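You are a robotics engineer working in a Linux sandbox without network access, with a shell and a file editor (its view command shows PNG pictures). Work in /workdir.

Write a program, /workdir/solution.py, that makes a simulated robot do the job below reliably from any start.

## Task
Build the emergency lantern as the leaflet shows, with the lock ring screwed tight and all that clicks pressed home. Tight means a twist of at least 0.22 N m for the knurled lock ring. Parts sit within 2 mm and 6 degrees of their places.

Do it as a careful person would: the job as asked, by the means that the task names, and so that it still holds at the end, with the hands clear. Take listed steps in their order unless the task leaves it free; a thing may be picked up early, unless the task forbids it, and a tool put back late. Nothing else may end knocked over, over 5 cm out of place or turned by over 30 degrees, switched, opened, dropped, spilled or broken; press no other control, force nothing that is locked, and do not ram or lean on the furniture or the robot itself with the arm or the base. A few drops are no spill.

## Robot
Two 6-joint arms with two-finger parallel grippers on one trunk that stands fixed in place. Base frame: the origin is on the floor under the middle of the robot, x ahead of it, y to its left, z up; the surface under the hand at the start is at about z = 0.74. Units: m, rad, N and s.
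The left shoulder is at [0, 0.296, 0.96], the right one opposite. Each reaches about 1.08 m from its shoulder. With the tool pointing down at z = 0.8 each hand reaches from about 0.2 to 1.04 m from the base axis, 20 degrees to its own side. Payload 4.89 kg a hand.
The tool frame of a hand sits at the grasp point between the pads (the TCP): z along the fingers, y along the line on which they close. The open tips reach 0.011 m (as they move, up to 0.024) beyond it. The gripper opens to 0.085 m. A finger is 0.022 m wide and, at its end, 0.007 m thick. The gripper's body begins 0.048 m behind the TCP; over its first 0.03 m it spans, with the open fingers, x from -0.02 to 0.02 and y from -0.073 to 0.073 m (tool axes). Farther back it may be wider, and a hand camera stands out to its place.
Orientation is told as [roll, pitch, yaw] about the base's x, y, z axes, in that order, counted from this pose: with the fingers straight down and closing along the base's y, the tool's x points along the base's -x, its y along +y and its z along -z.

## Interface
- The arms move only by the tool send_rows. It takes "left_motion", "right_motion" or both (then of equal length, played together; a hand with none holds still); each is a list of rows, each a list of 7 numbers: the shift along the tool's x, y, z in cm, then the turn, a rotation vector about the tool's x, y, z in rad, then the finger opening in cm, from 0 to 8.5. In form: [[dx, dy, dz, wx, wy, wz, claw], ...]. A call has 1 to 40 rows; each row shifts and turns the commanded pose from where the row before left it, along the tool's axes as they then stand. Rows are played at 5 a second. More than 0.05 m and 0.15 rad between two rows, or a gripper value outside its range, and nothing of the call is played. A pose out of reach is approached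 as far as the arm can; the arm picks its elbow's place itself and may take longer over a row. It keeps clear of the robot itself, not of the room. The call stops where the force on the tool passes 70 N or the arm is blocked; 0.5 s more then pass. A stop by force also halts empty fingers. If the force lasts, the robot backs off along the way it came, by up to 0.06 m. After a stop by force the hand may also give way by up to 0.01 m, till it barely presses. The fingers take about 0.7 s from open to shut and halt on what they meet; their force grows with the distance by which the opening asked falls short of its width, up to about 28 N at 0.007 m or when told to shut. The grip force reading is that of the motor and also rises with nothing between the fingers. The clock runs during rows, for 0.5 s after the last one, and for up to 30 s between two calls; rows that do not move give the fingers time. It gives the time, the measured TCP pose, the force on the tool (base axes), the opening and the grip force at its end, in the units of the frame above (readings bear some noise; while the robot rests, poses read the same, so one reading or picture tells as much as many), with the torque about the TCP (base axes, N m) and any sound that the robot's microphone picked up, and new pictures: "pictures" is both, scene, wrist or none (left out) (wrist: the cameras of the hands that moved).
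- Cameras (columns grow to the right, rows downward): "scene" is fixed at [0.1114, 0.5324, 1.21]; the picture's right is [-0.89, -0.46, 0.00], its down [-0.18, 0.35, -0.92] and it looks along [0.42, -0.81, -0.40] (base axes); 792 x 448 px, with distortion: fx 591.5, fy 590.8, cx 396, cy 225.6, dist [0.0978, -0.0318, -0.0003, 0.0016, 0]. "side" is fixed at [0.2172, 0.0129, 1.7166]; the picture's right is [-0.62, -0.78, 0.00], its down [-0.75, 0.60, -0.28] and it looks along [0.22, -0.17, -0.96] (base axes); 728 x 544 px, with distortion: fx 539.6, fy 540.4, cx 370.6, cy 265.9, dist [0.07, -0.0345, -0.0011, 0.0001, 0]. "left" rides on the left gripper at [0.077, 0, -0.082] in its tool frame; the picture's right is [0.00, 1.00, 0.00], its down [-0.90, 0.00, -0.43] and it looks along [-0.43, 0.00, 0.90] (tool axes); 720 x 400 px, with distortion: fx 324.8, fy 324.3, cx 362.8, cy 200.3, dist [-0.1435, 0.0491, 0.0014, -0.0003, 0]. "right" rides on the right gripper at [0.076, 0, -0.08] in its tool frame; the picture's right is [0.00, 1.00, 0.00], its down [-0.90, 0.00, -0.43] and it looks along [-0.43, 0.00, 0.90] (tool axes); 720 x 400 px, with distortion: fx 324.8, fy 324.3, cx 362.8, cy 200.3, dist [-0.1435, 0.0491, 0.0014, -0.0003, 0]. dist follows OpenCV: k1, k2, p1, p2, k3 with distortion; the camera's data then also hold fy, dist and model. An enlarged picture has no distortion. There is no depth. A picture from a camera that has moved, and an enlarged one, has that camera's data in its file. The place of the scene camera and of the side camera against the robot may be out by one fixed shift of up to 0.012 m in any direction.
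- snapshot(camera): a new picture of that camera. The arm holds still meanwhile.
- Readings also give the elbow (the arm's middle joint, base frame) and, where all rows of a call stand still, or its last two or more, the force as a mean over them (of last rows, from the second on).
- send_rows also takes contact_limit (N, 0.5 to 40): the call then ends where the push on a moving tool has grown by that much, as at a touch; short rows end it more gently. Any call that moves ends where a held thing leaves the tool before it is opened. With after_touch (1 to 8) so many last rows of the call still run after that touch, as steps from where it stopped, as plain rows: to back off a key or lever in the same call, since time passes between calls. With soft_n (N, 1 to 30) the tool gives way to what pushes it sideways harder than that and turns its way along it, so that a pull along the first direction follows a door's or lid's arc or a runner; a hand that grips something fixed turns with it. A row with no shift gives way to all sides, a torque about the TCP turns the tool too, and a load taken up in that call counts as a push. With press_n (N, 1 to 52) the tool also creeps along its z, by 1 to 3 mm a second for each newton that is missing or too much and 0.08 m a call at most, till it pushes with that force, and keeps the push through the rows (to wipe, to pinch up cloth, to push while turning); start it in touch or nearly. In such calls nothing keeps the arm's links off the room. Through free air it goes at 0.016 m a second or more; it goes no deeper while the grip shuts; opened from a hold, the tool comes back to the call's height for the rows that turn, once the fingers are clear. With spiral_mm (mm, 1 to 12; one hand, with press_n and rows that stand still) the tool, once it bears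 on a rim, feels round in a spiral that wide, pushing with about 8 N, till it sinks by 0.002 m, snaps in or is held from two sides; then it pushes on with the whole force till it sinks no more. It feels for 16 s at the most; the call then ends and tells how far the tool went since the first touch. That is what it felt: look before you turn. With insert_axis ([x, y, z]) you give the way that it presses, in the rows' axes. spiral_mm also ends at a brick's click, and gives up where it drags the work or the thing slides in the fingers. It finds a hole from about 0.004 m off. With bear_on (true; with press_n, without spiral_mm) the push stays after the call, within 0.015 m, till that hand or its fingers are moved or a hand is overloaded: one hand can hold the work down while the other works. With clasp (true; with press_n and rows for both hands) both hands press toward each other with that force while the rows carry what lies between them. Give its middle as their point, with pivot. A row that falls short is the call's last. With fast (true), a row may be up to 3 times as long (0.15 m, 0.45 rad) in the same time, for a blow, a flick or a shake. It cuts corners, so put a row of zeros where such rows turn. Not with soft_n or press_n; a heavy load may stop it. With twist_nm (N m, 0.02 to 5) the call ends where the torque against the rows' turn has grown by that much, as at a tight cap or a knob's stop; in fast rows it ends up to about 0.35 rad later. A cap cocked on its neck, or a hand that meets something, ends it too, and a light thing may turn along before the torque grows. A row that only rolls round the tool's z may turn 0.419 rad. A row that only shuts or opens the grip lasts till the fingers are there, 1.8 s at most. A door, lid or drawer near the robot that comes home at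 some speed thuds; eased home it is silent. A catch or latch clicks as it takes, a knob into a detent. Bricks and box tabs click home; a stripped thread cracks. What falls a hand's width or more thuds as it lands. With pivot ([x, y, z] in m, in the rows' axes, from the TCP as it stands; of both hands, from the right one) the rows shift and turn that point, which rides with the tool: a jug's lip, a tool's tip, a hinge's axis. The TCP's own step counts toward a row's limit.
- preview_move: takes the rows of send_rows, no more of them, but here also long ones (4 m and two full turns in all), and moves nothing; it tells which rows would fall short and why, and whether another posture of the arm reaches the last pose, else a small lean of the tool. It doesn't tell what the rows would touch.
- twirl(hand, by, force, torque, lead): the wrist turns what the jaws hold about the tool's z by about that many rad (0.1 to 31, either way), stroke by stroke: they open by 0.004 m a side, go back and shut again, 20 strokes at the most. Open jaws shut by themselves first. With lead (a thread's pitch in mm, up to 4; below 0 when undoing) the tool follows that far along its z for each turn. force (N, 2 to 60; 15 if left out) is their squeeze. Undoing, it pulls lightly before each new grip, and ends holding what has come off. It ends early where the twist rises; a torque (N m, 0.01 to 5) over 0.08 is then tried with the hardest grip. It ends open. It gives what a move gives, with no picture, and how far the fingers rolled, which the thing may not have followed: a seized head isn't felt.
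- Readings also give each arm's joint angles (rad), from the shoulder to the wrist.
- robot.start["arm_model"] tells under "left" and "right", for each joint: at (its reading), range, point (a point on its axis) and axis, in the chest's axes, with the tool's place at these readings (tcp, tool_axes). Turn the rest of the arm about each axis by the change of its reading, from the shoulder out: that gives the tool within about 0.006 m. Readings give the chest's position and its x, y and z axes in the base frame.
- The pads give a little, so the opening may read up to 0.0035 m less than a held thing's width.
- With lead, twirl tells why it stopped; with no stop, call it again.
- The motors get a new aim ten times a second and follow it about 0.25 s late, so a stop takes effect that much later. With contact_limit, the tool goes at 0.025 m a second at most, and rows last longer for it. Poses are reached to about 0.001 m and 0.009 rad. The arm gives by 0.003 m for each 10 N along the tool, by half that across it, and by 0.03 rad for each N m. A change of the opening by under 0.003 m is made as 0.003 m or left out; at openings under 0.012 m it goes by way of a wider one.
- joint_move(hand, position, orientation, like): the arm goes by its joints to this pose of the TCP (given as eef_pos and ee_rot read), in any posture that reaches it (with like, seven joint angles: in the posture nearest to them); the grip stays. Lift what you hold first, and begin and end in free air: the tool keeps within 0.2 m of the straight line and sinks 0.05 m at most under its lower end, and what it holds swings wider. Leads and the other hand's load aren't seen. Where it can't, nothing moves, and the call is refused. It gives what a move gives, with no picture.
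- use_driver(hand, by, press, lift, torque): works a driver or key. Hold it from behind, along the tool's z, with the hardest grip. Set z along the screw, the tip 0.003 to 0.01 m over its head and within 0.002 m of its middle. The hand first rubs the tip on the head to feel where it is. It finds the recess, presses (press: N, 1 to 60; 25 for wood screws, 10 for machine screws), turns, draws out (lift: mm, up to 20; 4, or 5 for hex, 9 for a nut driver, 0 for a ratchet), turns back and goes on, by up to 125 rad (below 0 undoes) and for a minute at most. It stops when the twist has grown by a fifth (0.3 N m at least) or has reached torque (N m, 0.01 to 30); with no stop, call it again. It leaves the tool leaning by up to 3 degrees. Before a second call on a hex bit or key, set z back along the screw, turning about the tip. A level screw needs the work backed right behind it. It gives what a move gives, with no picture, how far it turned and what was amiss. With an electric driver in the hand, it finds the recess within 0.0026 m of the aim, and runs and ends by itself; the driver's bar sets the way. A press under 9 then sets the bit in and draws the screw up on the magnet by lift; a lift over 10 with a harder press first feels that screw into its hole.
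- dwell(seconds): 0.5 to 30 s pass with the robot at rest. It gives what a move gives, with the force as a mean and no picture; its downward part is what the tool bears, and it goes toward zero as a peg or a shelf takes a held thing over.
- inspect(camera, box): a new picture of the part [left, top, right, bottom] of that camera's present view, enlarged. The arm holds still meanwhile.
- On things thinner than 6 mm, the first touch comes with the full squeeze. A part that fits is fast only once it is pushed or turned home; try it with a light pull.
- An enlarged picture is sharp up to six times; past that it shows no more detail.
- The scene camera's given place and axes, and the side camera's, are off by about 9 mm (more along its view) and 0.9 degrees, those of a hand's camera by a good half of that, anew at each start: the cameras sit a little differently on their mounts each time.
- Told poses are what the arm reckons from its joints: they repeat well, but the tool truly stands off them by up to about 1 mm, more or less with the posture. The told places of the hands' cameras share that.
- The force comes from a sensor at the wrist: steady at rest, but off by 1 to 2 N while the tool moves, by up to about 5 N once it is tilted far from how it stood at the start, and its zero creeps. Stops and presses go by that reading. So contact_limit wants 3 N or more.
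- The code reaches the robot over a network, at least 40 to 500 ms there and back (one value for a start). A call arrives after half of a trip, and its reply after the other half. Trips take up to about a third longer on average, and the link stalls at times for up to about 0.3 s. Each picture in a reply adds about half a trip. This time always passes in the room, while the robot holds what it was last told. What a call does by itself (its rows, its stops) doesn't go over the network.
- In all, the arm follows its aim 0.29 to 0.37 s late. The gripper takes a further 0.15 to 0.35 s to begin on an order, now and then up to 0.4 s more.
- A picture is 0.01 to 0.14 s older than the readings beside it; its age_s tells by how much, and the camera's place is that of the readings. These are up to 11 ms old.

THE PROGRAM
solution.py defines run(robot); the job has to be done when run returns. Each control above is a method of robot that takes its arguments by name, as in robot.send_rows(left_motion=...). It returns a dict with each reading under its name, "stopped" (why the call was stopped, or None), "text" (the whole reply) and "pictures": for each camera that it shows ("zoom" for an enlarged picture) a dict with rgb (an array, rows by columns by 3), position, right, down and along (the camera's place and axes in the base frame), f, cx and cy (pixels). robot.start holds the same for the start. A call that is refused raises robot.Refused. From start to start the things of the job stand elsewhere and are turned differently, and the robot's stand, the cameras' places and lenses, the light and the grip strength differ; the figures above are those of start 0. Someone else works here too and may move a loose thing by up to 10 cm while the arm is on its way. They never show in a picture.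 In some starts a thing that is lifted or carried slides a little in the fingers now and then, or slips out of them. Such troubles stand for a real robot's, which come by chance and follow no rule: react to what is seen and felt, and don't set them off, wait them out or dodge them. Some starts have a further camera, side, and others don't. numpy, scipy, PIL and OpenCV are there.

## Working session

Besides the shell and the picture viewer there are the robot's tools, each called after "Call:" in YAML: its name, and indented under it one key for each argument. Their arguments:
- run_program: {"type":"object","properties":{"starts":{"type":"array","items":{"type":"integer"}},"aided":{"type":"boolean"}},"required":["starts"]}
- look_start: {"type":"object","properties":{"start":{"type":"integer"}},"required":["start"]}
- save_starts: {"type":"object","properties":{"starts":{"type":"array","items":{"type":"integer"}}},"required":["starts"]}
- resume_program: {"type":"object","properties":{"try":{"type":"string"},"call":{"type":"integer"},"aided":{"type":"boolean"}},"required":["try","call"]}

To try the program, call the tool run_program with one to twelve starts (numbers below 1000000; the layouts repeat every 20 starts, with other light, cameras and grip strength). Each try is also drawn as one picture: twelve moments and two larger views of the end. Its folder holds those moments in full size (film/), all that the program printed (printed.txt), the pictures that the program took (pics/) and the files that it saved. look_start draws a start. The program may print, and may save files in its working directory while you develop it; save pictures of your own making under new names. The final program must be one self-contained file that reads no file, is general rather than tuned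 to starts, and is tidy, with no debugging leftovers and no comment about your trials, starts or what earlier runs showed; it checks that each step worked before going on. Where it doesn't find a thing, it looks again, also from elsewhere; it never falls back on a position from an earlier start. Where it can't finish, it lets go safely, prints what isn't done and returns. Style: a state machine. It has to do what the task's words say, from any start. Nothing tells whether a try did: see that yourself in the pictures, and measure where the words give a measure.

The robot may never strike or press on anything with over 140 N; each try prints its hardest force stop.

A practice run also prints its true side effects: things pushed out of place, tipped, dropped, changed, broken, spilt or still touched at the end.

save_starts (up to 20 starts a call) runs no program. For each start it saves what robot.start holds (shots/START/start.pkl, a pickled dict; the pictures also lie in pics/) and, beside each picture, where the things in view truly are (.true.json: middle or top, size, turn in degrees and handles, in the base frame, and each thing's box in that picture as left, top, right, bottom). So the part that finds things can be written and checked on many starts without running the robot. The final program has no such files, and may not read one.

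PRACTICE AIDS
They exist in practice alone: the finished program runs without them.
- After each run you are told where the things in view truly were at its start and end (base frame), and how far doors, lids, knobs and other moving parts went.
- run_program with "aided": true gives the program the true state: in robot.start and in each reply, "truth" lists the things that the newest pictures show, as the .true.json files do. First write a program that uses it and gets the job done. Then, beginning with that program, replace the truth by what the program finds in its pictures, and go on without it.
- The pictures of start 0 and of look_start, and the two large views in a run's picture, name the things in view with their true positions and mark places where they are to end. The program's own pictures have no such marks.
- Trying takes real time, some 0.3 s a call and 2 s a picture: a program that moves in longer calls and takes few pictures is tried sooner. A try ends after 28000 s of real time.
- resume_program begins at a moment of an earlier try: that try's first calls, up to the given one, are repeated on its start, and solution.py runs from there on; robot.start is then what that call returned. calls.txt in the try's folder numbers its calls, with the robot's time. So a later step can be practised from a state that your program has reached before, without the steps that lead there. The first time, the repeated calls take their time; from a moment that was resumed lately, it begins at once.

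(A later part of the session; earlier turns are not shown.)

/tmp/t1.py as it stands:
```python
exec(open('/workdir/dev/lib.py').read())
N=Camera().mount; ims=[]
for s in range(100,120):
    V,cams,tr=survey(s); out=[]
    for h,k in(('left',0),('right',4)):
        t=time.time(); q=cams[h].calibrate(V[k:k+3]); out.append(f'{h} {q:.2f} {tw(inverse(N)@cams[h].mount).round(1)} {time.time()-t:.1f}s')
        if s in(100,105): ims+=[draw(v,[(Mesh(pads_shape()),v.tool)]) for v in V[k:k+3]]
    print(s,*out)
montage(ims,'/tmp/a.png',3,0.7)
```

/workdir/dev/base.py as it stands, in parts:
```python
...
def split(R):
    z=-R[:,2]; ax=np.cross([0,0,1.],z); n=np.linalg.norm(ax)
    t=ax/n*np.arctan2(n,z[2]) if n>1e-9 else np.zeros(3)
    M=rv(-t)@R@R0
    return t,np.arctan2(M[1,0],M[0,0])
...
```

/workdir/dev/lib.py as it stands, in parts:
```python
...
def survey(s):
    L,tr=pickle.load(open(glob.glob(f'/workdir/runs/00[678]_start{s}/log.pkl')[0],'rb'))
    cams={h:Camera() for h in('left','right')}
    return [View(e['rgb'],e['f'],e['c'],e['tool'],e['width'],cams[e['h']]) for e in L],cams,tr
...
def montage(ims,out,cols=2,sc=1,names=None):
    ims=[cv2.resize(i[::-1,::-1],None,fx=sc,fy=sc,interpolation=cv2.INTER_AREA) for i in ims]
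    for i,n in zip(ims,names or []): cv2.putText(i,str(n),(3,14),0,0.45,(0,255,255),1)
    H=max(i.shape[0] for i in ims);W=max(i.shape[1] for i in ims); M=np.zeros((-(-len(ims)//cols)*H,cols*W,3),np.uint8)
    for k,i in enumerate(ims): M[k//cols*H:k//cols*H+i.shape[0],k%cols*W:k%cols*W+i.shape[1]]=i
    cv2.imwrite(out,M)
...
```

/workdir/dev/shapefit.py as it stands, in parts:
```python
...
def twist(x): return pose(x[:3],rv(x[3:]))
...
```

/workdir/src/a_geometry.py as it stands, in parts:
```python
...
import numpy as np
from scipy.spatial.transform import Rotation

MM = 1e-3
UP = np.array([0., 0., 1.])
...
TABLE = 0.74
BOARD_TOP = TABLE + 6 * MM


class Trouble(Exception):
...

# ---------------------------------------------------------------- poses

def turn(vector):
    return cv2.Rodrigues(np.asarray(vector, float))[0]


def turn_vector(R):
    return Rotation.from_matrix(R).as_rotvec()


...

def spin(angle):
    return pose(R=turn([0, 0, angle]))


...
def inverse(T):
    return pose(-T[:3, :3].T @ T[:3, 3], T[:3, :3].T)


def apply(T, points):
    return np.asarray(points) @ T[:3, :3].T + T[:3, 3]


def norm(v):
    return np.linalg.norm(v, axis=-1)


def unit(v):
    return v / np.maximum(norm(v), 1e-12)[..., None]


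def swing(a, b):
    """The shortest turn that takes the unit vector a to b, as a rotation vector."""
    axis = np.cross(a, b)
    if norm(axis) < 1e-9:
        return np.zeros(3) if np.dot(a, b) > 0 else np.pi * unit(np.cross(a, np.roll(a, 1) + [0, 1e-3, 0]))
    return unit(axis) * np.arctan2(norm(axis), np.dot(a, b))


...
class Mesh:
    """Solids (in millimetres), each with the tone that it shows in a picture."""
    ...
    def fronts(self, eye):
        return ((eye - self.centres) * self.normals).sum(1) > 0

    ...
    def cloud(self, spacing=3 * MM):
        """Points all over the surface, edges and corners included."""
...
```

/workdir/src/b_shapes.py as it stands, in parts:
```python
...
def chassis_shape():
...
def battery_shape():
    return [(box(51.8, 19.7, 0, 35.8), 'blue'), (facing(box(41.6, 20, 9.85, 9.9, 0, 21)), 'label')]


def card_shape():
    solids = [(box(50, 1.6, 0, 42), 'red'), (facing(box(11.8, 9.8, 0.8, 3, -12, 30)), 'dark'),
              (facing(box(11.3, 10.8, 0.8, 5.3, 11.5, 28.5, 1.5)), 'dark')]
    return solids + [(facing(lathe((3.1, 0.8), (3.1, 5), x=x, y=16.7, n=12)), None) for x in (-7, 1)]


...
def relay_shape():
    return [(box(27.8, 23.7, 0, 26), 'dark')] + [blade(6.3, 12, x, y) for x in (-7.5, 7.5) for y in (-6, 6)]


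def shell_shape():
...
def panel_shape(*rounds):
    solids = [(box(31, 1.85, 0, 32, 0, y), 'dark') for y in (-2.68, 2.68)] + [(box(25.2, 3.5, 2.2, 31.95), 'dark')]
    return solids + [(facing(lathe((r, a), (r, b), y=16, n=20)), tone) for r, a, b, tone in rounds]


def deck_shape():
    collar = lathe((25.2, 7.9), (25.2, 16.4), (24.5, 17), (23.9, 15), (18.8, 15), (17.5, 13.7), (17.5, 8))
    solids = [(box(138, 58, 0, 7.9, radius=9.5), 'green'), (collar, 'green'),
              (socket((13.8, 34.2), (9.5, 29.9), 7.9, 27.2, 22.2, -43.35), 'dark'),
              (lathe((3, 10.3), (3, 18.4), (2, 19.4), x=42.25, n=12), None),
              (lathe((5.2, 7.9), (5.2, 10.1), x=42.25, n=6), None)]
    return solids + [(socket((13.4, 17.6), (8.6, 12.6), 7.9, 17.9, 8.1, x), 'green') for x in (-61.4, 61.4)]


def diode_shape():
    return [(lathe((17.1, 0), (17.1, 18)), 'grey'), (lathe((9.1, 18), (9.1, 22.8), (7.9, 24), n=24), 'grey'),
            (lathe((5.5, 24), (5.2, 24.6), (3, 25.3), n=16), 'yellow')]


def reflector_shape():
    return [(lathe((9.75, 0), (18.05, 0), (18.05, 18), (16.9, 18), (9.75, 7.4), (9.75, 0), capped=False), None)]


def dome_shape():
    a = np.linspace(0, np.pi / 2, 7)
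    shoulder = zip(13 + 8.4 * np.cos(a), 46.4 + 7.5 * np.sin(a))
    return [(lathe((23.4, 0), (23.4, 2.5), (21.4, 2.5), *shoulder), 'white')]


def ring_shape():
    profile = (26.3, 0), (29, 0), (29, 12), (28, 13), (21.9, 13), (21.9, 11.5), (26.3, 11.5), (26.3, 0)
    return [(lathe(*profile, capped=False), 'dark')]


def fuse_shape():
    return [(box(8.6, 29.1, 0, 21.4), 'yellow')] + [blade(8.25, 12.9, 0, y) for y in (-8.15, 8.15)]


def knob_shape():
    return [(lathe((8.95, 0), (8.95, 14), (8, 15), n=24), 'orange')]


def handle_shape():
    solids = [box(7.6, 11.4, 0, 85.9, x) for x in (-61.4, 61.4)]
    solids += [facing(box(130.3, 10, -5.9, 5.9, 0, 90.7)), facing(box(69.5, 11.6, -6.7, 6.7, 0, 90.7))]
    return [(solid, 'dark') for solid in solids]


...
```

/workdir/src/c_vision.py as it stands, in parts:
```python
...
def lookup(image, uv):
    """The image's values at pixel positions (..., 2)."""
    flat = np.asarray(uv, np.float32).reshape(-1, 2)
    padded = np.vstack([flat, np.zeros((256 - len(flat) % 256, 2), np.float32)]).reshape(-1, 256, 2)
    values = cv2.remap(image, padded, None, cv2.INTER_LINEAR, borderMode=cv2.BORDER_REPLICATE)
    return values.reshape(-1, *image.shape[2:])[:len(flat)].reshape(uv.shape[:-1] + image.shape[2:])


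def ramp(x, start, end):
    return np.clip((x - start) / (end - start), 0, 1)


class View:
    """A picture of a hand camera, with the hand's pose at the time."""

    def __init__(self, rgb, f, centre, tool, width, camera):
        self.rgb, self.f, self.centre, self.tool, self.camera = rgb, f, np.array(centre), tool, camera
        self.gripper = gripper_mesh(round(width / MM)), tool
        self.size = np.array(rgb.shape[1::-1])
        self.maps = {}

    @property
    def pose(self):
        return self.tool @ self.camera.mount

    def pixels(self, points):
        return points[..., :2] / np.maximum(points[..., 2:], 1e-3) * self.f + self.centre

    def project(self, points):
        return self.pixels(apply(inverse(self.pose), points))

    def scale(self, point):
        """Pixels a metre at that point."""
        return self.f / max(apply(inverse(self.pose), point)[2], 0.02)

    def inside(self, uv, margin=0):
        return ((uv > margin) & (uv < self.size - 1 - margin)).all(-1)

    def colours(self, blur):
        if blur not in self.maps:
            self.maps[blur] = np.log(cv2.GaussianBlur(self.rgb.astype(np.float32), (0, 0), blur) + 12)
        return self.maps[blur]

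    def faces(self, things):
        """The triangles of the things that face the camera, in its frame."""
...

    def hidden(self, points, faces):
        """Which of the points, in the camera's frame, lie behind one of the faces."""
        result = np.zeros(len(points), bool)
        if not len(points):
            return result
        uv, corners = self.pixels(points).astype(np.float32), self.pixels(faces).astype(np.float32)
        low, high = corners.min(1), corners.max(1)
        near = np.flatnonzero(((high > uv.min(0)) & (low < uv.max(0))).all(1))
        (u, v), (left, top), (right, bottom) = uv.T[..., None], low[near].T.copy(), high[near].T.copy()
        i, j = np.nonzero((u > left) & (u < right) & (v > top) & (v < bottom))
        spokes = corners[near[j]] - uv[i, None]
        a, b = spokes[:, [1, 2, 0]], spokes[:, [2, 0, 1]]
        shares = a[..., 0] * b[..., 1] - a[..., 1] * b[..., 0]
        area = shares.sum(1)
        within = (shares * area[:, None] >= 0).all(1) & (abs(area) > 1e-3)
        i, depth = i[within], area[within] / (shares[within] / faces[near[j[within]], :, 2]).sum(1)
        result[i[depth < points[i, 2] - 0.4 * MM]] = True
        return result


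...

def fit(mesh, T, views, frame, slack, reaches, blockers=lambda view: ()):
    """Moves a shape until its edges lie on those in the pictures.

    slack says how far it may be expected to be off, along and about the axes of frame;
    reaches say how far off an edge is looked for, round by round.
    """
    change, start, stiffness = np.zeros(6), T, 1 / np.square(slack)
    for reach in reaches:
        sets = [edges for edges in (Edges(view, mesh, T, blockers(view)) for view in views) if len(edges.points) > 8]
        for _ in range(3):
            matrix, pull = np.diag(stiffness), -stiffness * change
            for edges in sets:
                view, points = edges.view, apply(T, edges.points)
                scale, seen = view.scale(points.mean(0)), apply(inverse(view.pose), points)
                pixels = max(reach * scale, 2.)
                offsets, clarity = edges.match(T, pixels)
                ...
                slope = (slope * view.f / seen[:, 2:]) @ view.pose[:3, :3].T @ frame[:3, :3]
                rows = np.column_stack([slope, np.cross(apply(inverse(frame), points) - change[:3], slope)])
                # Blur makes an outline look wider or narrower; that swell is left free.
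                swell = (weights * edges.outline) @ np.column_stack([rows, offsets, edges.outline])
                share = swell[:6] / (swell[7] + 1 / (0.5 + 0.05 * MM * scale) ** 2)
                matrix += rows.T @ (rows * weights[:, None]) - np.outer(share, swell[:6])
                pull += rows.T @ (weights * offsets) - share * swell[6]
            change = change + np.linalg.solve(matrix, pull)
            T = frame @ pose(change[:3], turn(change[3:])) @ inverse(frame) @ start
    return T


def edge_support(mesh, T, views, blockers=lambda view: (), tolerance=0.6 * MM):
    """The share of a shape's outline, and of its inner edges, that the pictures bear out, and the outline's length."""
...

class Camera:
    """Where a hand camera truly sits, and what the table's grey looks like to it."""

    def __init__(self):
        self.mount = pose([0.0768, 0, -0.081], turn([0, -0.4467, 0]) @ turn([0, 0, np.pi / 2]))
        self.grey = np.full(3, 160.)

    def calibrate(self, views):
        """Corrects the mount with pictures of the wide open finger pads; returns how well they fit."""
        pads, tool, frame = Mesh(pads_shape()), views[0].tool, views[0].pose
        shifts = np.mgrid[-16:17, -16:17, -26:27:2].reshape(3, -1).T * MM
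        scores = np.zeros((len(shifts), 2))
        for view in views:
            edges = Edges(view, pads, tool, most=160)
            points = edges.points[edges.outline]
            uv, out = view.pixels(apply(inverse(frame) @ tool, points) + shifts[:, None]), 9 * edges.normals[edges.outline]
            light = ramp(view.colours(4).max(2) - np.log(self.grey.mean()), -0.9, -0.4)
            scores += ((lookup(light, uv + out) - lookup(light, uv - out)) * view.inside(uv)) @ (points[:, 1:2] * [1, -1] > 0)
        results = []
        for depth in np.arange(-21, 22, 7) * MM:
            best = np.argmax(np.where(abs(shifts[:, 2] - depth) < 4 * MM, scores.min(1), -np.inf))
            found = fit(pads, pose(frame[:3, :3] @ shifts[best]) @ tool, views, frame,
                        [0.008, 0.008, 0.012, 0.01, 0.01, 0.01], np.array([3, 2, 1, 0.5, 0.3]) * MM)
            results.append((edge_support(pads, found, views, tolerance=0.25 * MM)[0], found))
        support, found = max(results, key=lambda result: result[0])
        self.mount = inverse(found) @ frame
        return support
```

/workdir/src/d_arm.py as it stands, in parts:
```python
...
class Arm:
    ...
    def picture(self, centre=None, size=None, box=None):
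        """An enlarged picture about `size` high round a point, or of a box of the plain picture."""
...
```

```bash
cd /workdir && python - <<'E'
p='src/c_vision.py'; s=open(p).read()
old=s[s.index("        results = []\n        for depth"):]
new='''        starts = [pose(frame[:3, :3] @ shifts[np.argmax(np.where(abs(shifts[:, 2] - depth) < 4 * MM, scores.min(1), -np.inf))]) @ tool
                  for depth in np.arange(-21, 22, 7) * MM]
        support, found = 0, tool
        for shift in [None] * len(starts) + list(np.random.default_rng(0).normal(size=(14, 6))):
            start = starts.pop() if shift is None else found @ pose(0.5 * MM * shift[:3], turn(0.012 * shift[3:]))
            trial = fit(pads, start, views, frame, [0.008, 0.008, 0.012, 0.012, 0.012, 0.012],
                        np.array([2, 1, 0.5, 0.3][shift is not None:]) * MM, expected=tool)
            support, found = max((support, found), (edge_support(pads, trial, views, tolerance=0.25 * MM)[0], trial), key=first)
        self.mount = inverse(found) @ frame
        return support


'''
s=s.replace(old,new)
s=s.replace("def fit(mesh, T, views, frame, slack, reaches, blockers=lambda view: ()):","def fit(mesh, T, views, frame, slack, reaches, blockers=lambda view: (), expected=None):")
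s=s.replace("    change, start, stiffness = np.zeros(6), T, 1 / np.square(slack)\n","""    expected = T if expected is None else expected
    change, stiffness = twist(inverse(frame) @ T @ inverse(expected) @ frame), 1 / np.square(slack)
""").replace("@ inverse(frame) @ start\n","@ inverse(frame) @ expected\n").replace("slack says how far it may be expected to be off, along","slack says how far it may be off the expected pose, along")
open(p,'w').write(s)
p='src/a_geometry.py'; s=open(p).read()
s=s.replace("def spin(angle):","def twist(T):\n    return np.r_[T[:3, 3], turn_vector(T[:3, :3])]\n\n\ndef spin(angle):")
s=s.replace("# ---------------------------------------------------------------- poses","def first(entry):\n    return entry[0]\n\n\n# ---------------------------------------------------------------- poses")
open(p,'w').write(s)
E
python /tmp/t1.py
cat > /tmp/t2.py <<'E'
exec(open('/workdir/dev/lib.py').read())
M={'chassis':chassis_shape(),'battery':battery_shape(),'card':card_shape(),'shell':shell_shape(),'deck':deck_shape(),'diode':diode_shape(),'reflector':reflector_shape(),'dome':dome_shape(),'ring':ring_shape(),'knob':knob_shape(),'handle':handle_shape(),'fuse':fuse_shape(),'relay':relay_shape(),
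'jack':panel_shape((5.1,-8.8,-3.6,None),(7.7,3.6,5.6,None)),'rocker':panel_shape((8,-8.95,-3.6,'dark'),(10.4,3.6,5.3,'dark'),(7.25,5.3,7.8,'red'))}
M={k:Mesh(v) for k,v in M.items()}
data={}; mounts={}; fits={}
for s in range(100,120):
    V,cams,tr=survey(s)
    for h,k in(('left',0),('right',4)):
        cams[h].calibrate(V[k:k+3])
        px=cv2.resize(V[k+3].rgb,None,fx=.25,fy=.25,interpolation=cv2.INTER_AREA)[:55].reshape(-1,3).astype(float)
        cams[h].grey=np.median(px,0)
    mounts[s]={h:(c.mount,c.grey) for h,c in cams.items()}
    things={}
    for n,m in M.items():
        t=[v for k,v in tr.items() if n in k][0]
        if t['tilt']>3: continue
        T=pose(t['centre'])@spin(np.radians(t['yaw']))@pose(-m.middle)
        if n=='deck': T[2,3]=t['foot_top_z'][1]-.0272
        things[n]=T
    row=[]
    for n,T in things.items():
        m=M[n]; c=apply(T,m.middle); vs=[v for v in V[8:] if v.inside(v.project(c),5)]
        bl=lambda v:[v.gripper]+[(M[o],things[o]) for o in things if o!=n]
        if not vs: continue
        T2=fit(m,T,vs,pose(c),[.005]*3+[.05]*3,np.array([2,1,.6])*MM,bl); sup=edge_support(m,T2,vs,bl); fits[s,n]=T2
        row.append(f"{n[:4]}:{np.round((apply(T2,m.middle)-c)*1000).astype(int)}{sup[0]:.2f}")
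        P,f=m.spots
        for v in vs:
            if not len(P): continue
            pc=apply(inverse(v.pose)@T2,P); ok=m.fronts(apply(inverse(T2),v.pose[:3,3]))[f]&v.inside(v.pixels(pc),3)
            ok[ok]=~v.hidden(pc[ok],v.faces(bl(v)+[(m,T2)]))
            col=lookup(v.colours(0.7),v.pixels(pc[ok]))-np.log(v.camera.grey+12)
            for o,cc in zip(m.owner[f[ok]],col): data.setdefault((m.tones[o],n),[]).append(cc)
    for nm,key in(('wood','body parts'),('wood','lamp parts')):
        c=np.array([v for k,v in tr.items() if key in k][0]['centre']); P=c+np.random.uniform(-1,1,(100,3))*[.12,.1,0]-[0,0,.004]
        for v in V[8:]:
            uv=v.project(P); ok=v.inside(uv,3); data.setdefault(('wood','b'),[]).extend(lookup(v.colours(.7),uv[ok])-np.log(v.camera.grey+12))
    if s%4==0: print(s,cams['left'].grey,cams['right'].grey,*row)
pickle.dump((data,mounts,fits),open('/tmp/tones.pkl','wb'))
for k,d in sorted(data.items()):
    d=np.array(d); F=np.stack([d.mean(1),d[:,0]-d[:,1],d[:,1]-d[:,2]],1)
    print(k,len(d),*[np.percentile(F[:,i],[3,15,50,85,97]).round(2) for i in range(3)])
E
python /tmp/t2.py
```

```text
100 left 0.89 [-1.  -0.3  5.5 17.1 -2.3 -7.2] 1.1s right 0.82 [ 1.1  1.1 -2.2 10.4 -2.4  6.1] 1.0s
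101 left 0.49 [ -6.4   1.6 -13.3   2.8   0.8   1.8] 1.0s right 0.92 [-3.5 -7.8  2.4  7.4 -3.6 11.3] 0.9s
102 left 0.79 [-3.4  0.1 -8.1  8.7 11.7 -1.4] 0.9s right 0.86 [-0.  -1.8  1.   0.8  0.6 -6.8] 1.0s
103 left 0.37 [ -4.7  -3.6  15.4   7.8   5.2 -20.4] 0.9s right 0.86 [-3.2 -0.5  1.6 -6.7  4.   3.7] 1.0s
104 left 0.88 [ 0.6 -0.2 -0.9  9.  -7.5  7.4] 1.0s right 0.86 [-1.6  3.3  0.3  6.4 -3.9  4.8] 1.1s
105 left 0.91 [ 0.1 -3.   2.7 16.6  6.9 -5.6] 0.9s right 0.83 [-2.9  0.  -2.5  7.4  1.4  2.6] 1.0s
106 left 0.91 [-8.7 -7.3  6.5  6.3 -1.5  3.2] 0.9s right 0.78 [ -4.   -2.1 -14.5   5.3   6.9   3.1] 1.0s
107 left 0.85 [ 2.  -2.  -0.5  5.9  5.1 -4.5] 1.0s right 0.80 [-3.8  3.6  2.2  1.5  2.2 -5.6] 1.0s
108 left 0.82 [-2.  -0.4 -5.   2.8 11.4  0.7] 1.0s right 0.89 [ 1.8  0.   4.9  4.   5.5 -6. ] 1.1s
109 left 0.81 [-4.6  0.4 -2.9  5.2  7.5  1.5] 1.1s right 0.85 [ 0.8  0.9  1.1  4.4  3.2 -2.2] 1.1s
110 left 0.86 [-2.5  1.5  3.5 -5.8  5.9 -5.6] 1.1s right 0.77 [ 1.6  4.1 -6.1 14.8 -1.9  3.6] 1.0s
111 left 0.78 [-0.5 -3.3 -9.   6.3  0.8 -5.2] 0.9s right 0.87 [ 0.4  1.3  0.7  6.9 -3.9 -6.2] 1.0s
112 left 0.77 [ -0.6   1.9 -13.5   7.6  -6.6 -14.7] 1.0s right 0.88 [-0.6 -5.3 -2.5  2.9  4.3 -3. ] 0.9s
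113 left 0.87 [ 2.3 -0.7 -0.   2.   4.7  6.6] 1.0s right 0.84 [-1.7 -0.3 -5.3  5.8  6.6 -0. ] 1.0s
114 left 0.77 [-1.3 -0.  -9.1 12.8  4.3  4.6] 0.9s right 0.83 [-6.1 -3.   1.   5.5  4.3 -2.4] 1.0s
115 left 0.89 [-3.3  3.8 14.4  7.1  3.4  4.2] 0.9s right 0.83 [-6.5  5.4 -4.  -1.6  7.6 -2.8] 1.0s
116 left 0.77 [ 0.6  0.8 -7.   6.5  1.5  1.5] 1.0s right 0.84 [-4.5 -0.5  1.6  3.3 -1.9 -0.3] 1.0s
117 left 0.83 [ 5.4 -7.2 -7.3  3.6 -2.9 -3.1] 1.0s right 0.81 [ 5.2 -0.6 -4.4 -3.3 -2.9  1.2] 1.0s
118 left 0.83 [ 4.  -2.   1.2  1.6 -0.4  5.5] 1.0s right 0.89 [ 2.  -2.5  2.4  2.6 -7.2 -5.8] 1.1s
119 left 0.77 [ -0.2  -3.9 -11.4   1.3  12.  -12.9] 1.0s right 0.87 [ 1.2  0.4 10.8  2.9 14.6 -3.4] 0.9s
100 [182. 177. 165.] [176. 174. 162.] chas:[1 0 1]0.73 card:[ 0  1 -1]0.69 shel:[1 0 0]0.86 deck:[0 0 0]0.69 diod:[0 0 0]0.62 refl:[0 0 0]0.59 dome:[0 0 0]0.82 knob:[ 0 -1  0]0.74 hand:[ 1  0 -2]0.54 fuse:[0 0 0]0.00 jack:[ 1  0 -1]0.73 rock:[0 0 0]0.88
104 [203. 192. 168.] [162. 156. 141.] chas:[0 0 0]0.71 batt:[ 1  1 -2]0.83 card:[-1 -1 -2]0.68 shel:[ 1  0 -1]0.69 deck:[0 0 0]0.77 refl:[0 0 0]0.64 dome:[ 0  0 -1]0.89 ring:[ 0  0 -1]0.89 knob:[ 1  0 -1]0.87 hand:[ 1  1 -1]0.69 fuse:[0 0 0]0.00 jack:[1 1 0]0.69 rock:[-1  1 -2]0.85
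108 [166. 158. 139.] [194. 182. 163.] chas:[0 0 0]0.78 batt:[ 0  1 -2]0.87 card:[ 0  0 -2]0.72 shel:[1 0 0]0.72 deck:[ 1  0 -1]0.72 diod:[0 0 0]0.59 refl:[0 0 0]0.60 dome:[ 1  0 -1]0.76 knob:[ 0 -1 -1]0.83 hand:[ 1  0 -2]0.61 fuse:[0 0 0]0.00 jack:[ 0  1 -2]0.90 rock:[ 0  0 -2]0.73
112 [136. 136. 127.] [166. 160. 144.] chas:[0 0 0]0.79 batt:[ 0  0 -1]0.57 card:[ 0  0 -2]0.68 shel:[ 1  1 -2]0.87 deck:[ 1  0 -1]0.75 diod:[-1  0 -1]0.66 refl:[ 0  0 -1]0.61 dome:[ 0  0 -1]0.74 knob:[ 0  0 -1]0.81 hand:[ 1  0 -2]0.60 fuse:[0 0 0]0.00 jack:[ 0  0 -2]0.80 rock:[ 0  0 -2]0.86
116 [165. 151. 130.] [148. 154. 143.] chas:[ 0 -1 -1]0.73 batt:[-2  1 -1]0.86 card:[ 0  0 -2]0.61 shel:[ 0  1 -2]0.91 deck:[ 0 -1 -2]0.77 diod:[-1 -1 -1]0.63 dome:[ 0  0 -2]0.73 knob:[ 0 -2 -2]0.85 hand:[ 1 -1 -2]0.65 fuse:[0 0 0]0.00 jack:[-2  0 -1]0.74 rock:[-1  1 -2]0.91
('blue', 'battery') 5567 [-1.16 -0.86 -0.34 -0.07  0.1 ] [-0.58 -0.48 -0.11  0.05  0.09] [-0.56 -0.51 -0.24  0.06  0.16]
('dark', 'card') 6052 [-1.5  -1.23 -0.89 -0.52 -0.3 ] [-0.02  0.05  0.12  0.34  0.62] [-0.09 -0.05  0.11  0.2   0.25]
('dark', 'chassis') 9506 [-2.2  -1.76 -1.22 -0.92 -0.53] [-0.08 -0.06 -0.04 -0.03 -0.01] [-0.13 -0.11 -0.09 -0.07 -0.04]
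('dark', 'deck') 2735 [-2.25 -1.87 -1.43 -1.15 -0.92] [-0.97 -0.72 -0.31 -0.02  0.01] [-0.09 -0.07  0.21  0.54  0.65]
('dark', 'handle') 5549 [-1.6  -1.46 -1.07 -0.66 -0.35] [-0.16 -0.06 -0.03  0.02  0.09] [-0.08 -0.06 -0.01  0.11  0.23]
('dark', 'jack') 3708 [-1.75 -1.46 -0.92 -0.46 -0.09] [-0.04 -0.01  0.1   0.14  0.17] [-0.1  -0.04  0.17  0.25  0.31]
('dark', 'ring') 2681 [-1.61 -1.29 -1.06 -0.86 -0.58] [-0.06 -0.04  0.02  0.11  0.15] [-0.09 -0.07  0.02  0.19  0.26]
('dark', 'rocker') 1806 [-1.99 -1.67 -1.15 -0.64 -0.18] [-0.03 -0.    0.09  0.15  0.33] [-0.1  -0.06  0.12  0.22  0.28]
('green', 'deck') 9573 [-1.63 -1.19 -0.76 -0.56 -0.44] [-1.41 -1.22 -1.09 -0.92 -0.26] [0.45 0.66 0.71 0.79 0.93]
('green', 'shell') 8845 [-1.38 -1.14 -0.84 -0.41 -0.14] [-1.04 -0.83 -0.58 -0.24 -0.06] [0.23 0.47 0.66 0.8  0.89]
('grey', 'diode') 4593 [-0.84 -0.58 -0.1   0.28  0.41] [-0.06 -0.03 -0.01  0.08  0.12] [-0.08 -0.07 -0.03  0.13  0.21]
('label', 'battery') 1376 [-0.63 -0.49 -0.29 -0.02  0.14] [-0.11  0.01  0.05  0.08  0.1 ] [-0.25 -0.02  0.08  0.16  0.19]
('orange', 'knob') 10236 [-1.15 -0.96 -0.65 -0.44 -0.29] [0.26 0.37 0.52 0.57 0.6 ] [0.28 0.46 0.84 1.14 1.28]
('red', 'card') 8175 [-1.3  -1.   -0.65 -0.36 -0.14] [0.12 0.27 0.38 0.5  0.8 ] [-0.03  0.1   0.22  0.29  0.38]
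('red', 'rocker') 379 [-1.46 -1.32 -0.87 -0.5  -0.29] [0.14 0.37 0.58 0.93 1.07] [-0.04  0.09  0.22  0.31  0.34]
('white', 'dome') 12743 [-0.4  -0.22  0.04  0.27  0.4 ] [-0.04 -0.02  0.02  0.05  0.08] [-0.07 -0.02  0.03  0.1   0.14]
('wood', 'b') 17117 [-1.27 -0.8  -0.16  0.11  0.27] [-1.12 -0.31  0.1   0.13  0.16] [-0.05  0.15  0.23  0.49  0.77]
('yellow', 'diode') 1186 [-0.4  -0.28 -0.04  0.16  0.27] [-0.03  0.02  0.09  0.13  0.15] [0.16 0.41 0.86 1.36 1.55]
```

```bash
cd /workdir && cat > /tmp/t3.py <<'E'
exec(open('/workdir/dev/lib.py').read())
ims=[]
for s,idx in((111,(16,17,18,19)),(114,(16,17,18,19))):
    V,cams,tr=survey(s)
    for n in('rocker','jack','relay'):
        t=[v for k,v in tr.items() if n in k][0]; print(s,n,t)
        k=0
        for v in V[12:]:
            uv=v.project(np.array(t['centre']))
            if v.inside(uv,45) and k<2:
                k+=1; u,w=uv.astype(int); ims.append(cv2.resize((255*(v.rgb[w-45:w+45,u-45:u+45,::-1]/255.)**.6).astype(np.uint8),None,fx=3,fy=3,interpolation=cv2.INTER_CUBIC))
montage(ims,'/tmp/a.png',6)
for s in range(100,120):
    V,cams,tr=survey(s)
    print(s,*[f"{k.split()[-1][:5]}:{t['tilt']}/{t['foot_top_z'][0]*1000-740:.0f}" for k,t in tr.items() if (t['tilt']>2 or t['foot_top_z'][0]>.747)])
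E
python /tmp/t3.py
```

```text
111 rocker {'name': 'rocker switch panel', 'centre': [0.54, 0.078, 0.762], 'size': [0.031, 0.017, 0.032], 'yaw': 141.0, 'tilt': 0, 'foot_top_z': [0.746, 0.778]}
111 jack {'name': 'charging jack panel', 'centre': [0.6, 0.157, 0.749], 'size': [0.031, 0.015, 0.032], 'yaw': 126.0, 'tilt': 96, 'foot_top_z': [0.737, 0.76]}
111 relay {'name': 'lantern relay', 'centre': [0.511, -0.098, 0.757], 'size': [0.028, 0.024, 0.038], 'yaw': 19.0, 'tilt': 106, 'foot_top_z': [0.74, 0.774]}
114 rocker {'name': 'rocker switch panel', 'centre': [0.473, 0.11, 0.748], 'size': [0.031, 0.017, 0.032], 'yaw': 25.0, 'tilt': 90, 'foot_top_z': [0.74, 0.757]}
114 jack {'name': 'charging jack panel', 'centre': [0.559, -0.016, 0.762], 'size': [0.031, 0.015, 0.032], 'yaw': -28.0, 'tilt': 0, 'foot_top_z': [0.746, 0.778]}
114 relay {'name': 'lantern relay', 'centre': [0.484, -0.129, 0.758], 'size': [0.028, 0.024, 0.038], 'yaw': 158.0, 'tilt': 90, 'foot_top_z': [0.746, 0.77]}
100 block:12/0 relay:90/6 ring:9/-2 fuse:90/6
101 relay:95/0 ring:10/-1 fuse:90/0
102 refle:16/-2 relay:90/6 fuse:97/0
103 block:18/0 relay:108/0 ring:7/-1 fuse:90/6
104 block:15/-1 relay:110/0 fuse:95/0
105 block:21/-1 dome:15/-2 relay:101/0 fuse:95/0
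106 block:16/-2 relay:73/-3 ring:7/0 fuse:90/6
107 block:14/-1 relay:90/6 shell:8/0 ring:10/-2 fuse:90/6
108 relay:99/0 ring:7/-1 fuse:90/6
109 block:14/-1 relay:98/0 shell:6/0 fuse:90/6
110 refle:13/-1 relay:90/6 ring:8/-1 fuse:90/6
111 panel:96/-3 relay:106/0 ring:8/-1 fuse:90/0
112 relay:90/6 ring:11/0 fuse:90/6
113 relay:90/6 ring:12/-2 fuse:90/0
114 block:13/0 panel:90/0 refle:13/0 relay:90/6 shell:6/0
115 block:19/-2 refle:12/-1 relay:90/6 ring:8/-1 fuse:90/0
116 refle:12/-1 relay:96/0 ring:7/-1 fuse:90/6
117 block:13/0 block:18/-2 dome:8/0 relay:90/6 fuse:90/6
118 block:14/-1 refle:12/-1 relay:101/0 fuse:90/6
119 block:12/0 panel:14/0 block:18/-1 refle:16/-2 relay:99/0 ring:8/-1
```

View /tmp/a.png

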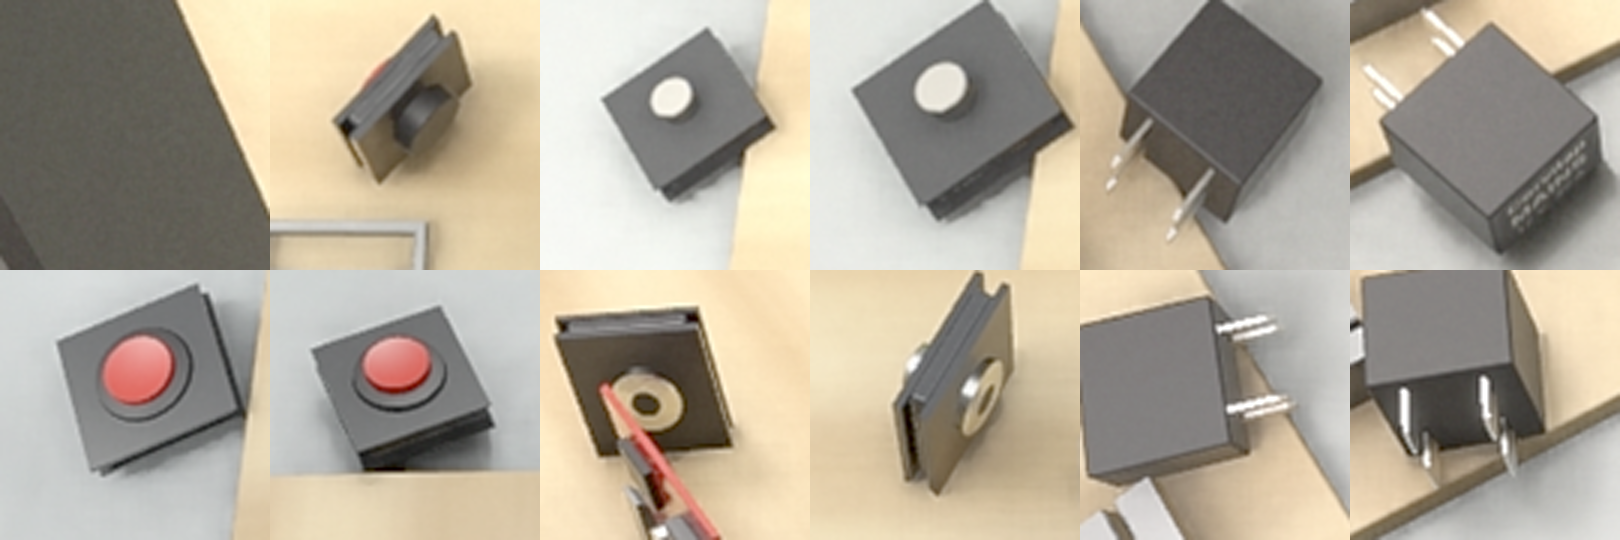

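```bash
cd /workdir && python - <<'E'
p='src/b_shapes.py'; s=open(p).read()
s=s.replace('''def deck_shape():''','''def rocker_shape():
    return panel_shape((8, -8.95, -3.6, 'dark'), (10.4, 3.6, 5.3, 'dark'), (7.25, 5.3, 7.8, 'red'))


def jack_shape():
    return panel_shape((5.1, -8.8, -3.6, 'metal'), (7.7, 3.6, 5.6, 'metal'), (3.1, 5.6, 5.65, 'dark'))


def deck_shape():''')
open(p,'w').write(s)
p='src/c_vision.py'; s=open(p).read()
s=s.replace('''class View:''','''def tone_share(tone, colours):
    """How well colours (logarithmic, with the table's grey as zero) agree with a tone."""
    red, green, blue = np.moveaxis(colours, -1, 0)
    light, warm, yellowish = colours.max(-1), red - green, green - blue
    plain = ramp(abs(warm), 0.3, 0.18) * ramp(abs(yellowish), 0.5, 0.3)
    return {
        'green': lambda: ramp(warm, -0.08, -0.25) * ramp(yellowish, 0.05, 0.2),
        'blue': lambda: ramp(yellowish, -0.1, -0.22),
        'red': lambda: ramp(warm, 0.16, 0.28) * ramp(warm - yellowish, -0.12, 0.02),
        'orange': lambda: ramp(warm, 0.2, 0.33) * ramp(yellowish - warm, -0.15, 0.02),
        'yellow': lambda: ramp(yellowish, 0.5, 0.8) * ramp(warm, 0.4, 0.28) * ramp(warm, -0.2, -0.08),
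        'wood': lambda: ramp(yellowish, 0.08, 0.16) * ramp(warm, 0.03, 0.07) * ramp(warm, 0.3, 0.22) * ramp(light, -0.9, -0.6),
        'dark': lambda: ramp(light, -0.3, -0.65) * np.maximum(plain, ramp(light, -1.1, -1.4)),
        'metal': lambda: ramp(light, -0.85, -0.5) * ramp(warm, 0.3, 0.2),
        'label': lambda: ramp(light, -0.9, -0.6) * ramp(yellowish, -0.2, -0.08),
        'grey': lambda: ramp(light, -1.1, -0.7) * ramp(abs(yellowish), 0.3, 0.15) * plain,
        'white': lambda: ramp(light, -0.6, -0.3) * ramp(abs(yellowish), 0.26, 0.14) * plain,
        None: lambda: ramp(light, -1.1, -0.7) * ramp(abs(warm), 0.35, 0.25),
    }[tone]()


class View:''')
s=s.replace('''            self.maps[blur] = np.log(cv2.GaussianBlur(self.rgb.astype(np.float32), (0, 0), blur) + 12)
        return self.maps[blur]
''','''            smooth = cv2.GaussianBlur(self.rgb.astype(np.float32), (0, 0), blur)
            self.maps[blur] = np.log((smooth + 12) / np.float32(self.camera.grey + 12))
        return self.maps[blur]

    def clear_of(self, things):
        """A map that is 1 where none of the things shows."""
        mask = np.ones(self.rgb.shape[:2], np.uint8)
        for corners in np.clip(self.pixels(self.faces(things)), -1e4, 1e4).round().astype(np.int32):
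            cv2.fillConvexPoly(mask, corners, 0)
        mask[[0, -1]] = mask[:, [0, -1]] = 0
        return cv2.erode(mask, np.ones((3, 3), np.uint8)).astype(np.float32)
''')
s=s.replace("def hidden(self, points, faces):","def hidden(self, points, faces, margin=0.4 * MM):").replace("points[i, 2] - 0.4 * MM]","points[i, 2] - margin]")
s=s.replace("ramp(view.colours(4).max(2) - np.log(self.grey.mean()), -0.9, -0.4)","ramp(view.colours(4).max(2), -1, -0.55)")
s=s.replace('''class Camera:''','''def tone_support(mesh, T, views, blockers):
    """How well the pictures show the tones that the shape should show; each tone counts."""
    points, faces = mesh.spots
    sums = {}
    for view in views:
        relative = inverse(view.pose) @ T
        seen = apply(relative, points)
        slant = (unit(inverse(relative)[:3, 3] - points) * mesh.normals[faces]).sum(1)
        shown = (slant > 0.15) & view.inside(view.pixels(seen), 2)
        shown[shown] = ~view.hidden(seen[shown], view.faces([(mesh, T), *blockers(view)]), 0.03 * MM)
        for tone in set(mesh.tones) - {None}:
            chosen = shown & np.array([tone == other for other in mesh.tones])[mesh.owner[faces]]
            shares = tone_share(tone, lookup(view.colours(0.7), view.pixels(seen[chosen])))
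            sums[tone] = sums.get(tone, 0) + np.array([shares @ slant[chosen], slant[chosen].sum()])
    if not sums:
        return 0.9
    good, total = np.array(list(sums.values())).T
    return np.sqrt(total) @ (good / (total + 1e-9)) / (np.sqrt(total).sum() + 1e-9)


class Camera:''')
s+='''# ---------------------------------------------------------------- finding parts

class Search:
    """Looks for one part in a set of views, among things whose places are known."""

    def __init__(self, part, views, others):
        self.part, self.views, self.others = part, views, others

    def blockers(self, view):
        return [view.gripper, *self.others]

    @cached_property
    def layers(self):
        """For each view: its colours with the part's tone as a fourth channel, and where nothing known is in the way."""
        found = []
        for view in self.views:
            blur = float(np.clip(round(view.scale(view.pose[:3, 3] + view.pose[:3, 2] * view.range) * MM * 1.6) / 2, 1, 5))
            colours = view.colours(blur)
            found.append((view, np.dstack([colours, tone_share(self.part.tone, colours)]), view.clear_of(self.blockers(view))))
        return found

    def outline_scores(self, R, centres):
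        """How well the part's outline shows with its middle at each of the centres, which lie close together."""
        good, total = np.zeros(len(centres)), np.full(len(centres), 14.)
        middle = centres.mean(0)
        for view, layer, clear in self.layers:
            uv = view.project(np.vstack([middle, centres]))
            if not view.inside(uv[0], -0.5 * self.part.mesh.radius * view.scale(middle)):
                continue
            hull = cv2.convexHull(view.project(self.part.hull @ R.T + middle).astype(np.float32))[:, 0]
            spans = np.roll(hull, -1, 0) - hull
            ends = np.cumsum(norm(spans))
            at = (np.arange(36) + 0.5) / 36 * ends[-1]
            k = np.searchsorted(ends, at)
            along = unit(spans[k])
            points = hull[k] + spans[k] - along * (ends[k] - at)[:, None] + (uv[1:] - uv[0])[:, None]
            out = along[:, ::-1] * [1, -1] * 1.7 * MM * view.scale(middle)
            inner, outer = lookup(layer, np.stack([points - out, points + out]))
            change = np.square(inner[..., :3] - outer[..., :3]).sum(-1)
            seen = lookup(clear, points)
            good += (seen * change / (change + 0.04) * (0.15 + 0.85 * inner[..., 3])).sum(1)
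            total += seen.sum(1)
        return good / total

    def likely_cells(self, cells):
        """Those of a grid of places where the part's tone shows in most views."""
        present = np.zeros(cells.shape[:2], np.float32)
        for height in self.part.size[2] * np.array([0.15, 0.5, 0.95]):
            sums = np.zeros((2, *present.shape))
            for view, layer, clear in self.layers:
                uv = view.project(cells + height * UP)
                sums += lookup(clear, uv) * np.array([lookup(layer, uv)[..., 3], np.ones(present.shape)])
            present = np.maximum(present, sums[0] / (sums[1] + 0.3))
        gap = int(norm(self.part.mesh.cloud()[:, :2]).min() / GRID) + 2
        return cv2.dilate(np.uint8(present > 0.55), np.ones((2 * gap + 1, 2 * gap + 1), np.uint8)) > 0

    def guesses(self, low, high, rests, count):
        """The best (score, rotation, middle) of the part lying level anywhere in an area."""
        x, y = np.meshgrid(np.arange(low[0], high[0], GRID), np.arange(low[1], high[1], GRID))
        cells = np.dstack([x, y, np.full(x.shape, TABLE + 4 * MM)])
        cells = cells[self.likely_cells(cells)]
        tiles = (cells[:, :2] - low[:2]) // 0.06 @ [1, 100]
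        found = []
        for tile in np.unique(tiles):
            for R in self.part.level_turns(rests):
                centres = cells[tiles == tile] - (self.part.hull @ R[2]).min() * UP
                scores = self.outline_scores(R, centres)
                found.append((scores.max(), R, centres[np.argmax(scores)]))
        kept = []
        for guess in sorted(found, key=first, reverse=True):
            near = [other for other in kept if norm(other[2] - guess[2]) < 0.6 * self.part.mesh.radius]
            if len(kept) < count and len(near) < 3 and all(np.trace(other[1].T @ guess[1]) < 2.8 for other in near):
                kept.append(guess)
        return kept

    def nudged(self, guess):
        """Improves a guess by leaning, turning and shifting it in small steps."""
        shifts = np.mgrid[-2:3, -2:3, -1:2].reshape(3, -1).T * 1.5 * MM
        step = min(0.12, 4 * MM / self.part.mesh.radius)
        for _ in range(5):
            _, R, middle = before = guess
            for change in np.vstack([np.zeros(3), np.eye(3), -np.eye(3)]) * step:
                scores = self.outline_scores(turn(change) @ R, middle + shifts)
                guess = max(guess, (scores.max() - 0.002, turn(change) @ R, middle + shifts[np.argmax(scores)]), key=first)
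            if guess is before:
                break
        return guess

    def judged(self, T):
        """(score, T): how well the pictures bear out the part at T."""
        mesh, views = self.part.mesh, self.showing(T)
        outline, inner, length = edge_support(mesh, T, views, self.blockers)
        enough = ramp(length, 0, 3.5 * mesh.radius)
        return enough * (0.6 * outline + 0.4 * inner) * (0.1 + 0.9 * tone_support(mesh, T, views, self.blockers)), T

    def showing(self, T):
        middle = apply(T, self.part.mesh.middle)
        return [view for view in self.views if view.inside(view.project(middle), -0.6 * self.part.mesh.radius * view.scale(middle))]

    def fitted(self, T, reaches=(2.5, 1.3, 0.7), slack=(4 * MM, 0.08)):
        frame = pose(apply(T, self.part.middle))
        return self.judged(fit(self.part.mesh, T, self.showing(T), frame, np.repeat(slack, 3), np.array(reaches) * MM, self.blockers))

    def turned_right(self, T, rests):
        """Tries the ways round that look alike from afar; the best comes first."""
        trials = [T @ alike for alike in self.part.lookalikes]
        return sorted((self.fitted(T) for T in trials if self.part.rest_of(T) in rests), key=first, reverse=True)

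    def within(self, low, high, rests):
        """The best (score, T) in an area."""
        guesses = sorted((self.nudged(guess) for guess in self.guesses(low, high, rests, 10)), key=first, reverse=True)
        found, tried = [(0, None)], []
        for score, R, middle in guesses:
            T = pose(middle, R) @ pose(-self.part.middle)
            if score > 0.6 * guesses[0][0] and len(tried) < 5 and not any(self.part.alike(T, other) for other in tried):
                tried.append(T)
                found += self.turned_right(fit(self.part.mesh, T, self.showing(T), pose(middle), [4 * MM] * 3 + [0.08] * 3,
                                               [3 * MM], self.blockers), rests)
        return max(found, key=first)


'''
s=s.replace('''    def pixels(self, points):''','''    @property
    def range(self):
        """How far off the table is in the middle of the picture."""
        ray = self.pose[:3, :3] @ np.r_[(self.size / 2 - self.centre) / self.f, 1]
        return (self.pose[2, 3] - TABLE) / max(-ray[2], 0.3)

    def pixels(self, points):''')
s=s.replace("view.scale(view.pose[:3, 3] + view.pose[:3, 2] * view.range)","view.f / view.range")
open(p,'w').write(s)
p='src/a_geometry.py'; s=open(p).read()
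s=s.replace("BOARD_TOP = TABLE + 6 * MM\n","BOARD_TOP = TABLE + 6 * MM\nGRID = 2 * MM\n")
open(p,'w').write(s)
E
cat > src/b_table.py <<'E'
# ---------------------------------------------------------------- parts

SIDES = {'bottom': (0, 0, -1), 'top': (0, 0, 1), 'front': (0, -1, 0), 'back': (0, 1, 0), 'left': (-1, 0, 0), 'right': (1, 0, 0)}
QUARTER_TURNS = Rotation.create_group('O').as_matrix().round()
ROUND = 0


@dataclass(eq=False)
class Part:
    name: str
    shape: list
    ways: int = 1  # how many ways round it fits its seat
    rests: tuple = ('bottom',)  # the sides that it is likely to lie on

    def __post_init__(self):
        self.mesh, self.tone = Mesh(self.shape), self.shape[0][1]
        body = Mesh([entry for entry in self.shape if entry[1]] or self.shape).points
        self.middle, self.size = (body.min(0) + body.max(0)) / 2, np.ptp(body, axis=0)
        self.hull = body[ConvexHull(body).vertices] - self.middle
        turns = []
        for R in QUARTER_TURNS:
            same = any(self.same_way(R, other) for other in turns)
            if abs(abs(R) @ self.size - self.size).max() < 4.5 * MM and not same:
                turns.append(R)
        self.lookalikes = [pose(self.middle, R) @ pose(-self.middle) for R in turns]

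    def same_way(self, A, B, limit=0.2):
        """Whether two rotations leave the part the same way round."""
        axes = (A[:3, :3] * B[:3, :3]).sum(0)
        return bool(axes[2] > np.cos(limit) and (self.ways == ROUND or max(axes[0], -axes[0] * (self.ways == 2)) > np.cos(limit)))

    def alike(self, A, B):
        near = norm(apply(A, self.middle) - apply(B, self.middle)) < 3 * MM
        return near and any(self.same_way(A, B @ alike) for alike in self.lookalikes)

    def rest_of(self, T):
        return max(SIDES, key=lambda side: -T[2, :3] @ SIDES[side])

    @lru_cache(None)
    def level_turns(self, rests):
        """Rotations that cover the ways in which the part may lie on these sides, save those that look alike."""
        turns = []
        count = int(np.clip(self.mesh.radius / (1.5 * MM), 12, 36))
        for side in rests:
            for yaw in np.arange(2 * count) * np.pi / count:
                T = pose(R=turn(yaw * UP) @ turn(swing(np.array(SIDES[side], float), -UP)))
                same = (alike for alike in self.lookalikes if abs(alike[:3, :3]) @ self.size @ self.size > 0.995 * self.size @ self.size)
                if not any(self.same_way(T @ alike, other, 0.02) for alike in same for other in turns):
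                    turns.append(T[:3, :3])
        return turns


FLANKS = 'front', 'back', 'left', 'right'
PARTS = {part.name: part for part in (
    Part('deck', deck_shape()),
    Part('shell', shell_shape()),
    Part('handle', handle_shape(), 2),
    Part('chassis', chassis_shape()),
    Part('battery', battery_shape()),
    Part('card', card_shape()),
    Part('dome', dome_shape(), ROUND),
    Part('ring', ring_shape(), ROUND),
    Part('knob', knob_shape(), ROUND),
    Part('fuse', fuse_shape(), 2, ('left', 'right', 'bottom')),
    Part('diode', diode_shape(), ROUND),
    Part('relay', relay_shape(), 2, FLANKS + ('bottom',)),
    Part('rocker', rocker_shape(), 1, ('bottom', 'front', 'back')),
    Part('jack', jack_shape(), 1, ('bottom', 'front', 'back')),
    Part('reflector', reflector_shape(), ROUND),
)}


E
sed -i 's/^from scipy.spatial.transform/from scipy.spatial import ConvexHull\nfrom scipy.spatial.transform/' src/a_geometry.py
cat >> dev/lib.py <<'E'
def calibrated(s):
    V,cams,tr=survey(s); cache=f'/tmp/cal{s}.pkl'
    if os.path.exists(cache):
        for h,(m,g) in pickle.load(open(cache,'rb')).items(): cams[h].mount,cams[h].grey=m,g
        return V,cams,tr
    for h,k in(('left',0),('right',4)):
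        px=np.concatenate([cv2.resize(v.rgb,None,fx=.25,fy=.25,interpolation=cv2.INTER_AREA).reshape(-1,3) for v in V if v.camera is cams[h] and v.f<670]).astype(float)
        lg=np.log(px+12); ok=(px.mean(1)>90)&(px.max(1)<250); c=np.median(lg[ok]-lg[ok].mean(1,keepdims=True),0)
        for r in(.15,.08,.05):
            near=ok&(norm(lg-lg.mean(1,keepdims=True)-c)<r); c=np.median(lg[near]-lg[near].mean(1,keepdims=True),0)
        cams[h].grey=np.median(px[near],0)
        q=cams[h].calibrate(V[k:k+3])
        if q<.7: print('poor calibration',s,h,q)
    pickle.dump({h:(c.mount,c.grey) for h,c in cams.items()},open(cache,'wb'))
    return V,cams,tr
def truth_of(tr,n): return [v for k,v in tr.items() if n in k][0]
E
cat > /tmp/t4.py <<'E'
exec(open('/workdir/dev/lib.py').read())
if len(sys.argv)<2:
    for p in PARTS.values(): print(p.name,len(p.lookalikes),len(p.level_turns(p.rests)),len(p.hull),len(p.mesh.triangles))
for s in map(int,sys.argv[1:]):
    V,cams,tr=calibrated(s); B=np.array(truth_of(tr,'lamp parts')['centre']); found={}; row=[]; t0=time.time()
    for n,p in PARTS.items():
        t=time.time(); tt=truth_of(tr,n)
        side=0 if n in('deck','handle','dome','ring','knob','fuse','diode','reflector') else 1 if n=='chassis' else 2
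        C=B+[0,.217*side,0]
        S=Search(p,V[8:],[(PARTS[o].mesh,T) for o,T in found.items()])
        sc,T=S.within(C[:2]-[.19,.21],C[:2]+[.18,.21],p.rests)
        if T is None: row.append(f'{n}:NONE'); continue
        found[n]=T; e=norm(apply(T,p.mesh.middle)-tt['centre'])*1000
        tilt=np.degrees(np.arccos(T[2,2])); yaw=np.degrees(np.arctan2(T[1,0],T[0,0])); dy=(yaw-tt['yaw']+180)%360-180
        if p.ways==2: dy=(dy+90)%180-90
        bad=e>4 or abs(tilt-tt['tilt'])>4 or (p.ways and abs(dy)>5 and tt['tilt']<45)
        row.append(f"{n[:4]}:{sc:.2f}"+(f"[BAD e{e:.0f} t{tilt:.0f}/{tt['tilt']} y{dy:.0f}]" if bad else '')+(f'({time.time()-t:.0f}s)' if time.time()-t>4 else ''))
    print(s,*row,f'{time.time()-t0:.0f}s',flush=True)
    pickle.dump(found,open(f'/tmp/found{s}.pkl','wb'))
E
python /tmp/t4.py; python /tmp/t4.py 100 101 & python /tmp/t4.py 102 103; wait
```

```text
deck 4 36 58 760
shell 8 36 48 288
handle 2 36 24 64
chassis 4 36 66 352
battery 4 21 12 32
card 4 21 34 224
dome 2 1 288 640
ring 2 1 96 448
knob 6 1 72 144
fuse 2 30 8 64
diode 2 1 104 368
relay 12 34 8 112
rocker 8 30 48 288
jack 8 30 68 288
reflector 2 1 64 320
100 deck:0.65 shel:0.86(6s) hand:0.55(6s) chas:0.67(7s) batt:0.71 card:0.30[BAD e4 t3/2 y-178] dome:0.68 ring:0.73 knob:0.65[BAD e2 t8/0 y156] fuse:0.74[BAD e205 t92/0 y5] diod:0.53 rela:0.69 rock:0.69 jack:0.58 refl:0.33[BAD e93 t20/0 y-5] 42s
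102 deck:0.77 shel:0.71(8s) hand:0.67(7s) chas:0.74(8s) batt:0.56 card:0.36[BAD e5 t4/2 y179] dome:0.76 ring:0.67 knob:0.76 fuse:0.85[BAD e178 t98/0 y-75] diod:0.63 rela:0.80 rock:0.65 jack:0.46 refl:0.59 47s
101 deck:0.73 shel:0.72(8s) hand:0.57(8s) chas:0.65(7s) batt:0.71 card:0.32[BAD e4 t3/2 y179] dome:0.68 ring:0.76 knob:0.73 fuse:0.46[BAD e184 t69/0 y44] diod:0.49 rela:0.69(4s) rock:0.59 jack:0.59[BAD e4 t1/0 y177] refl:0.58[BAD e74 t6/0 y130] 48s
103 deck:0.71(4s) shel:0.74(8s) hand:0.57(8s) chas:0.71(9s) batt:0.63 card:0.32[BAD e4 t1/2 y-180] dome:0.71 ring:0.75 knob:0.75 fuse:0.79[BAD e62 t90/0 y57] diod:0.47 rela:0.68 rock:0.67(5s) jack:0.59 refl:0.52 52s
```

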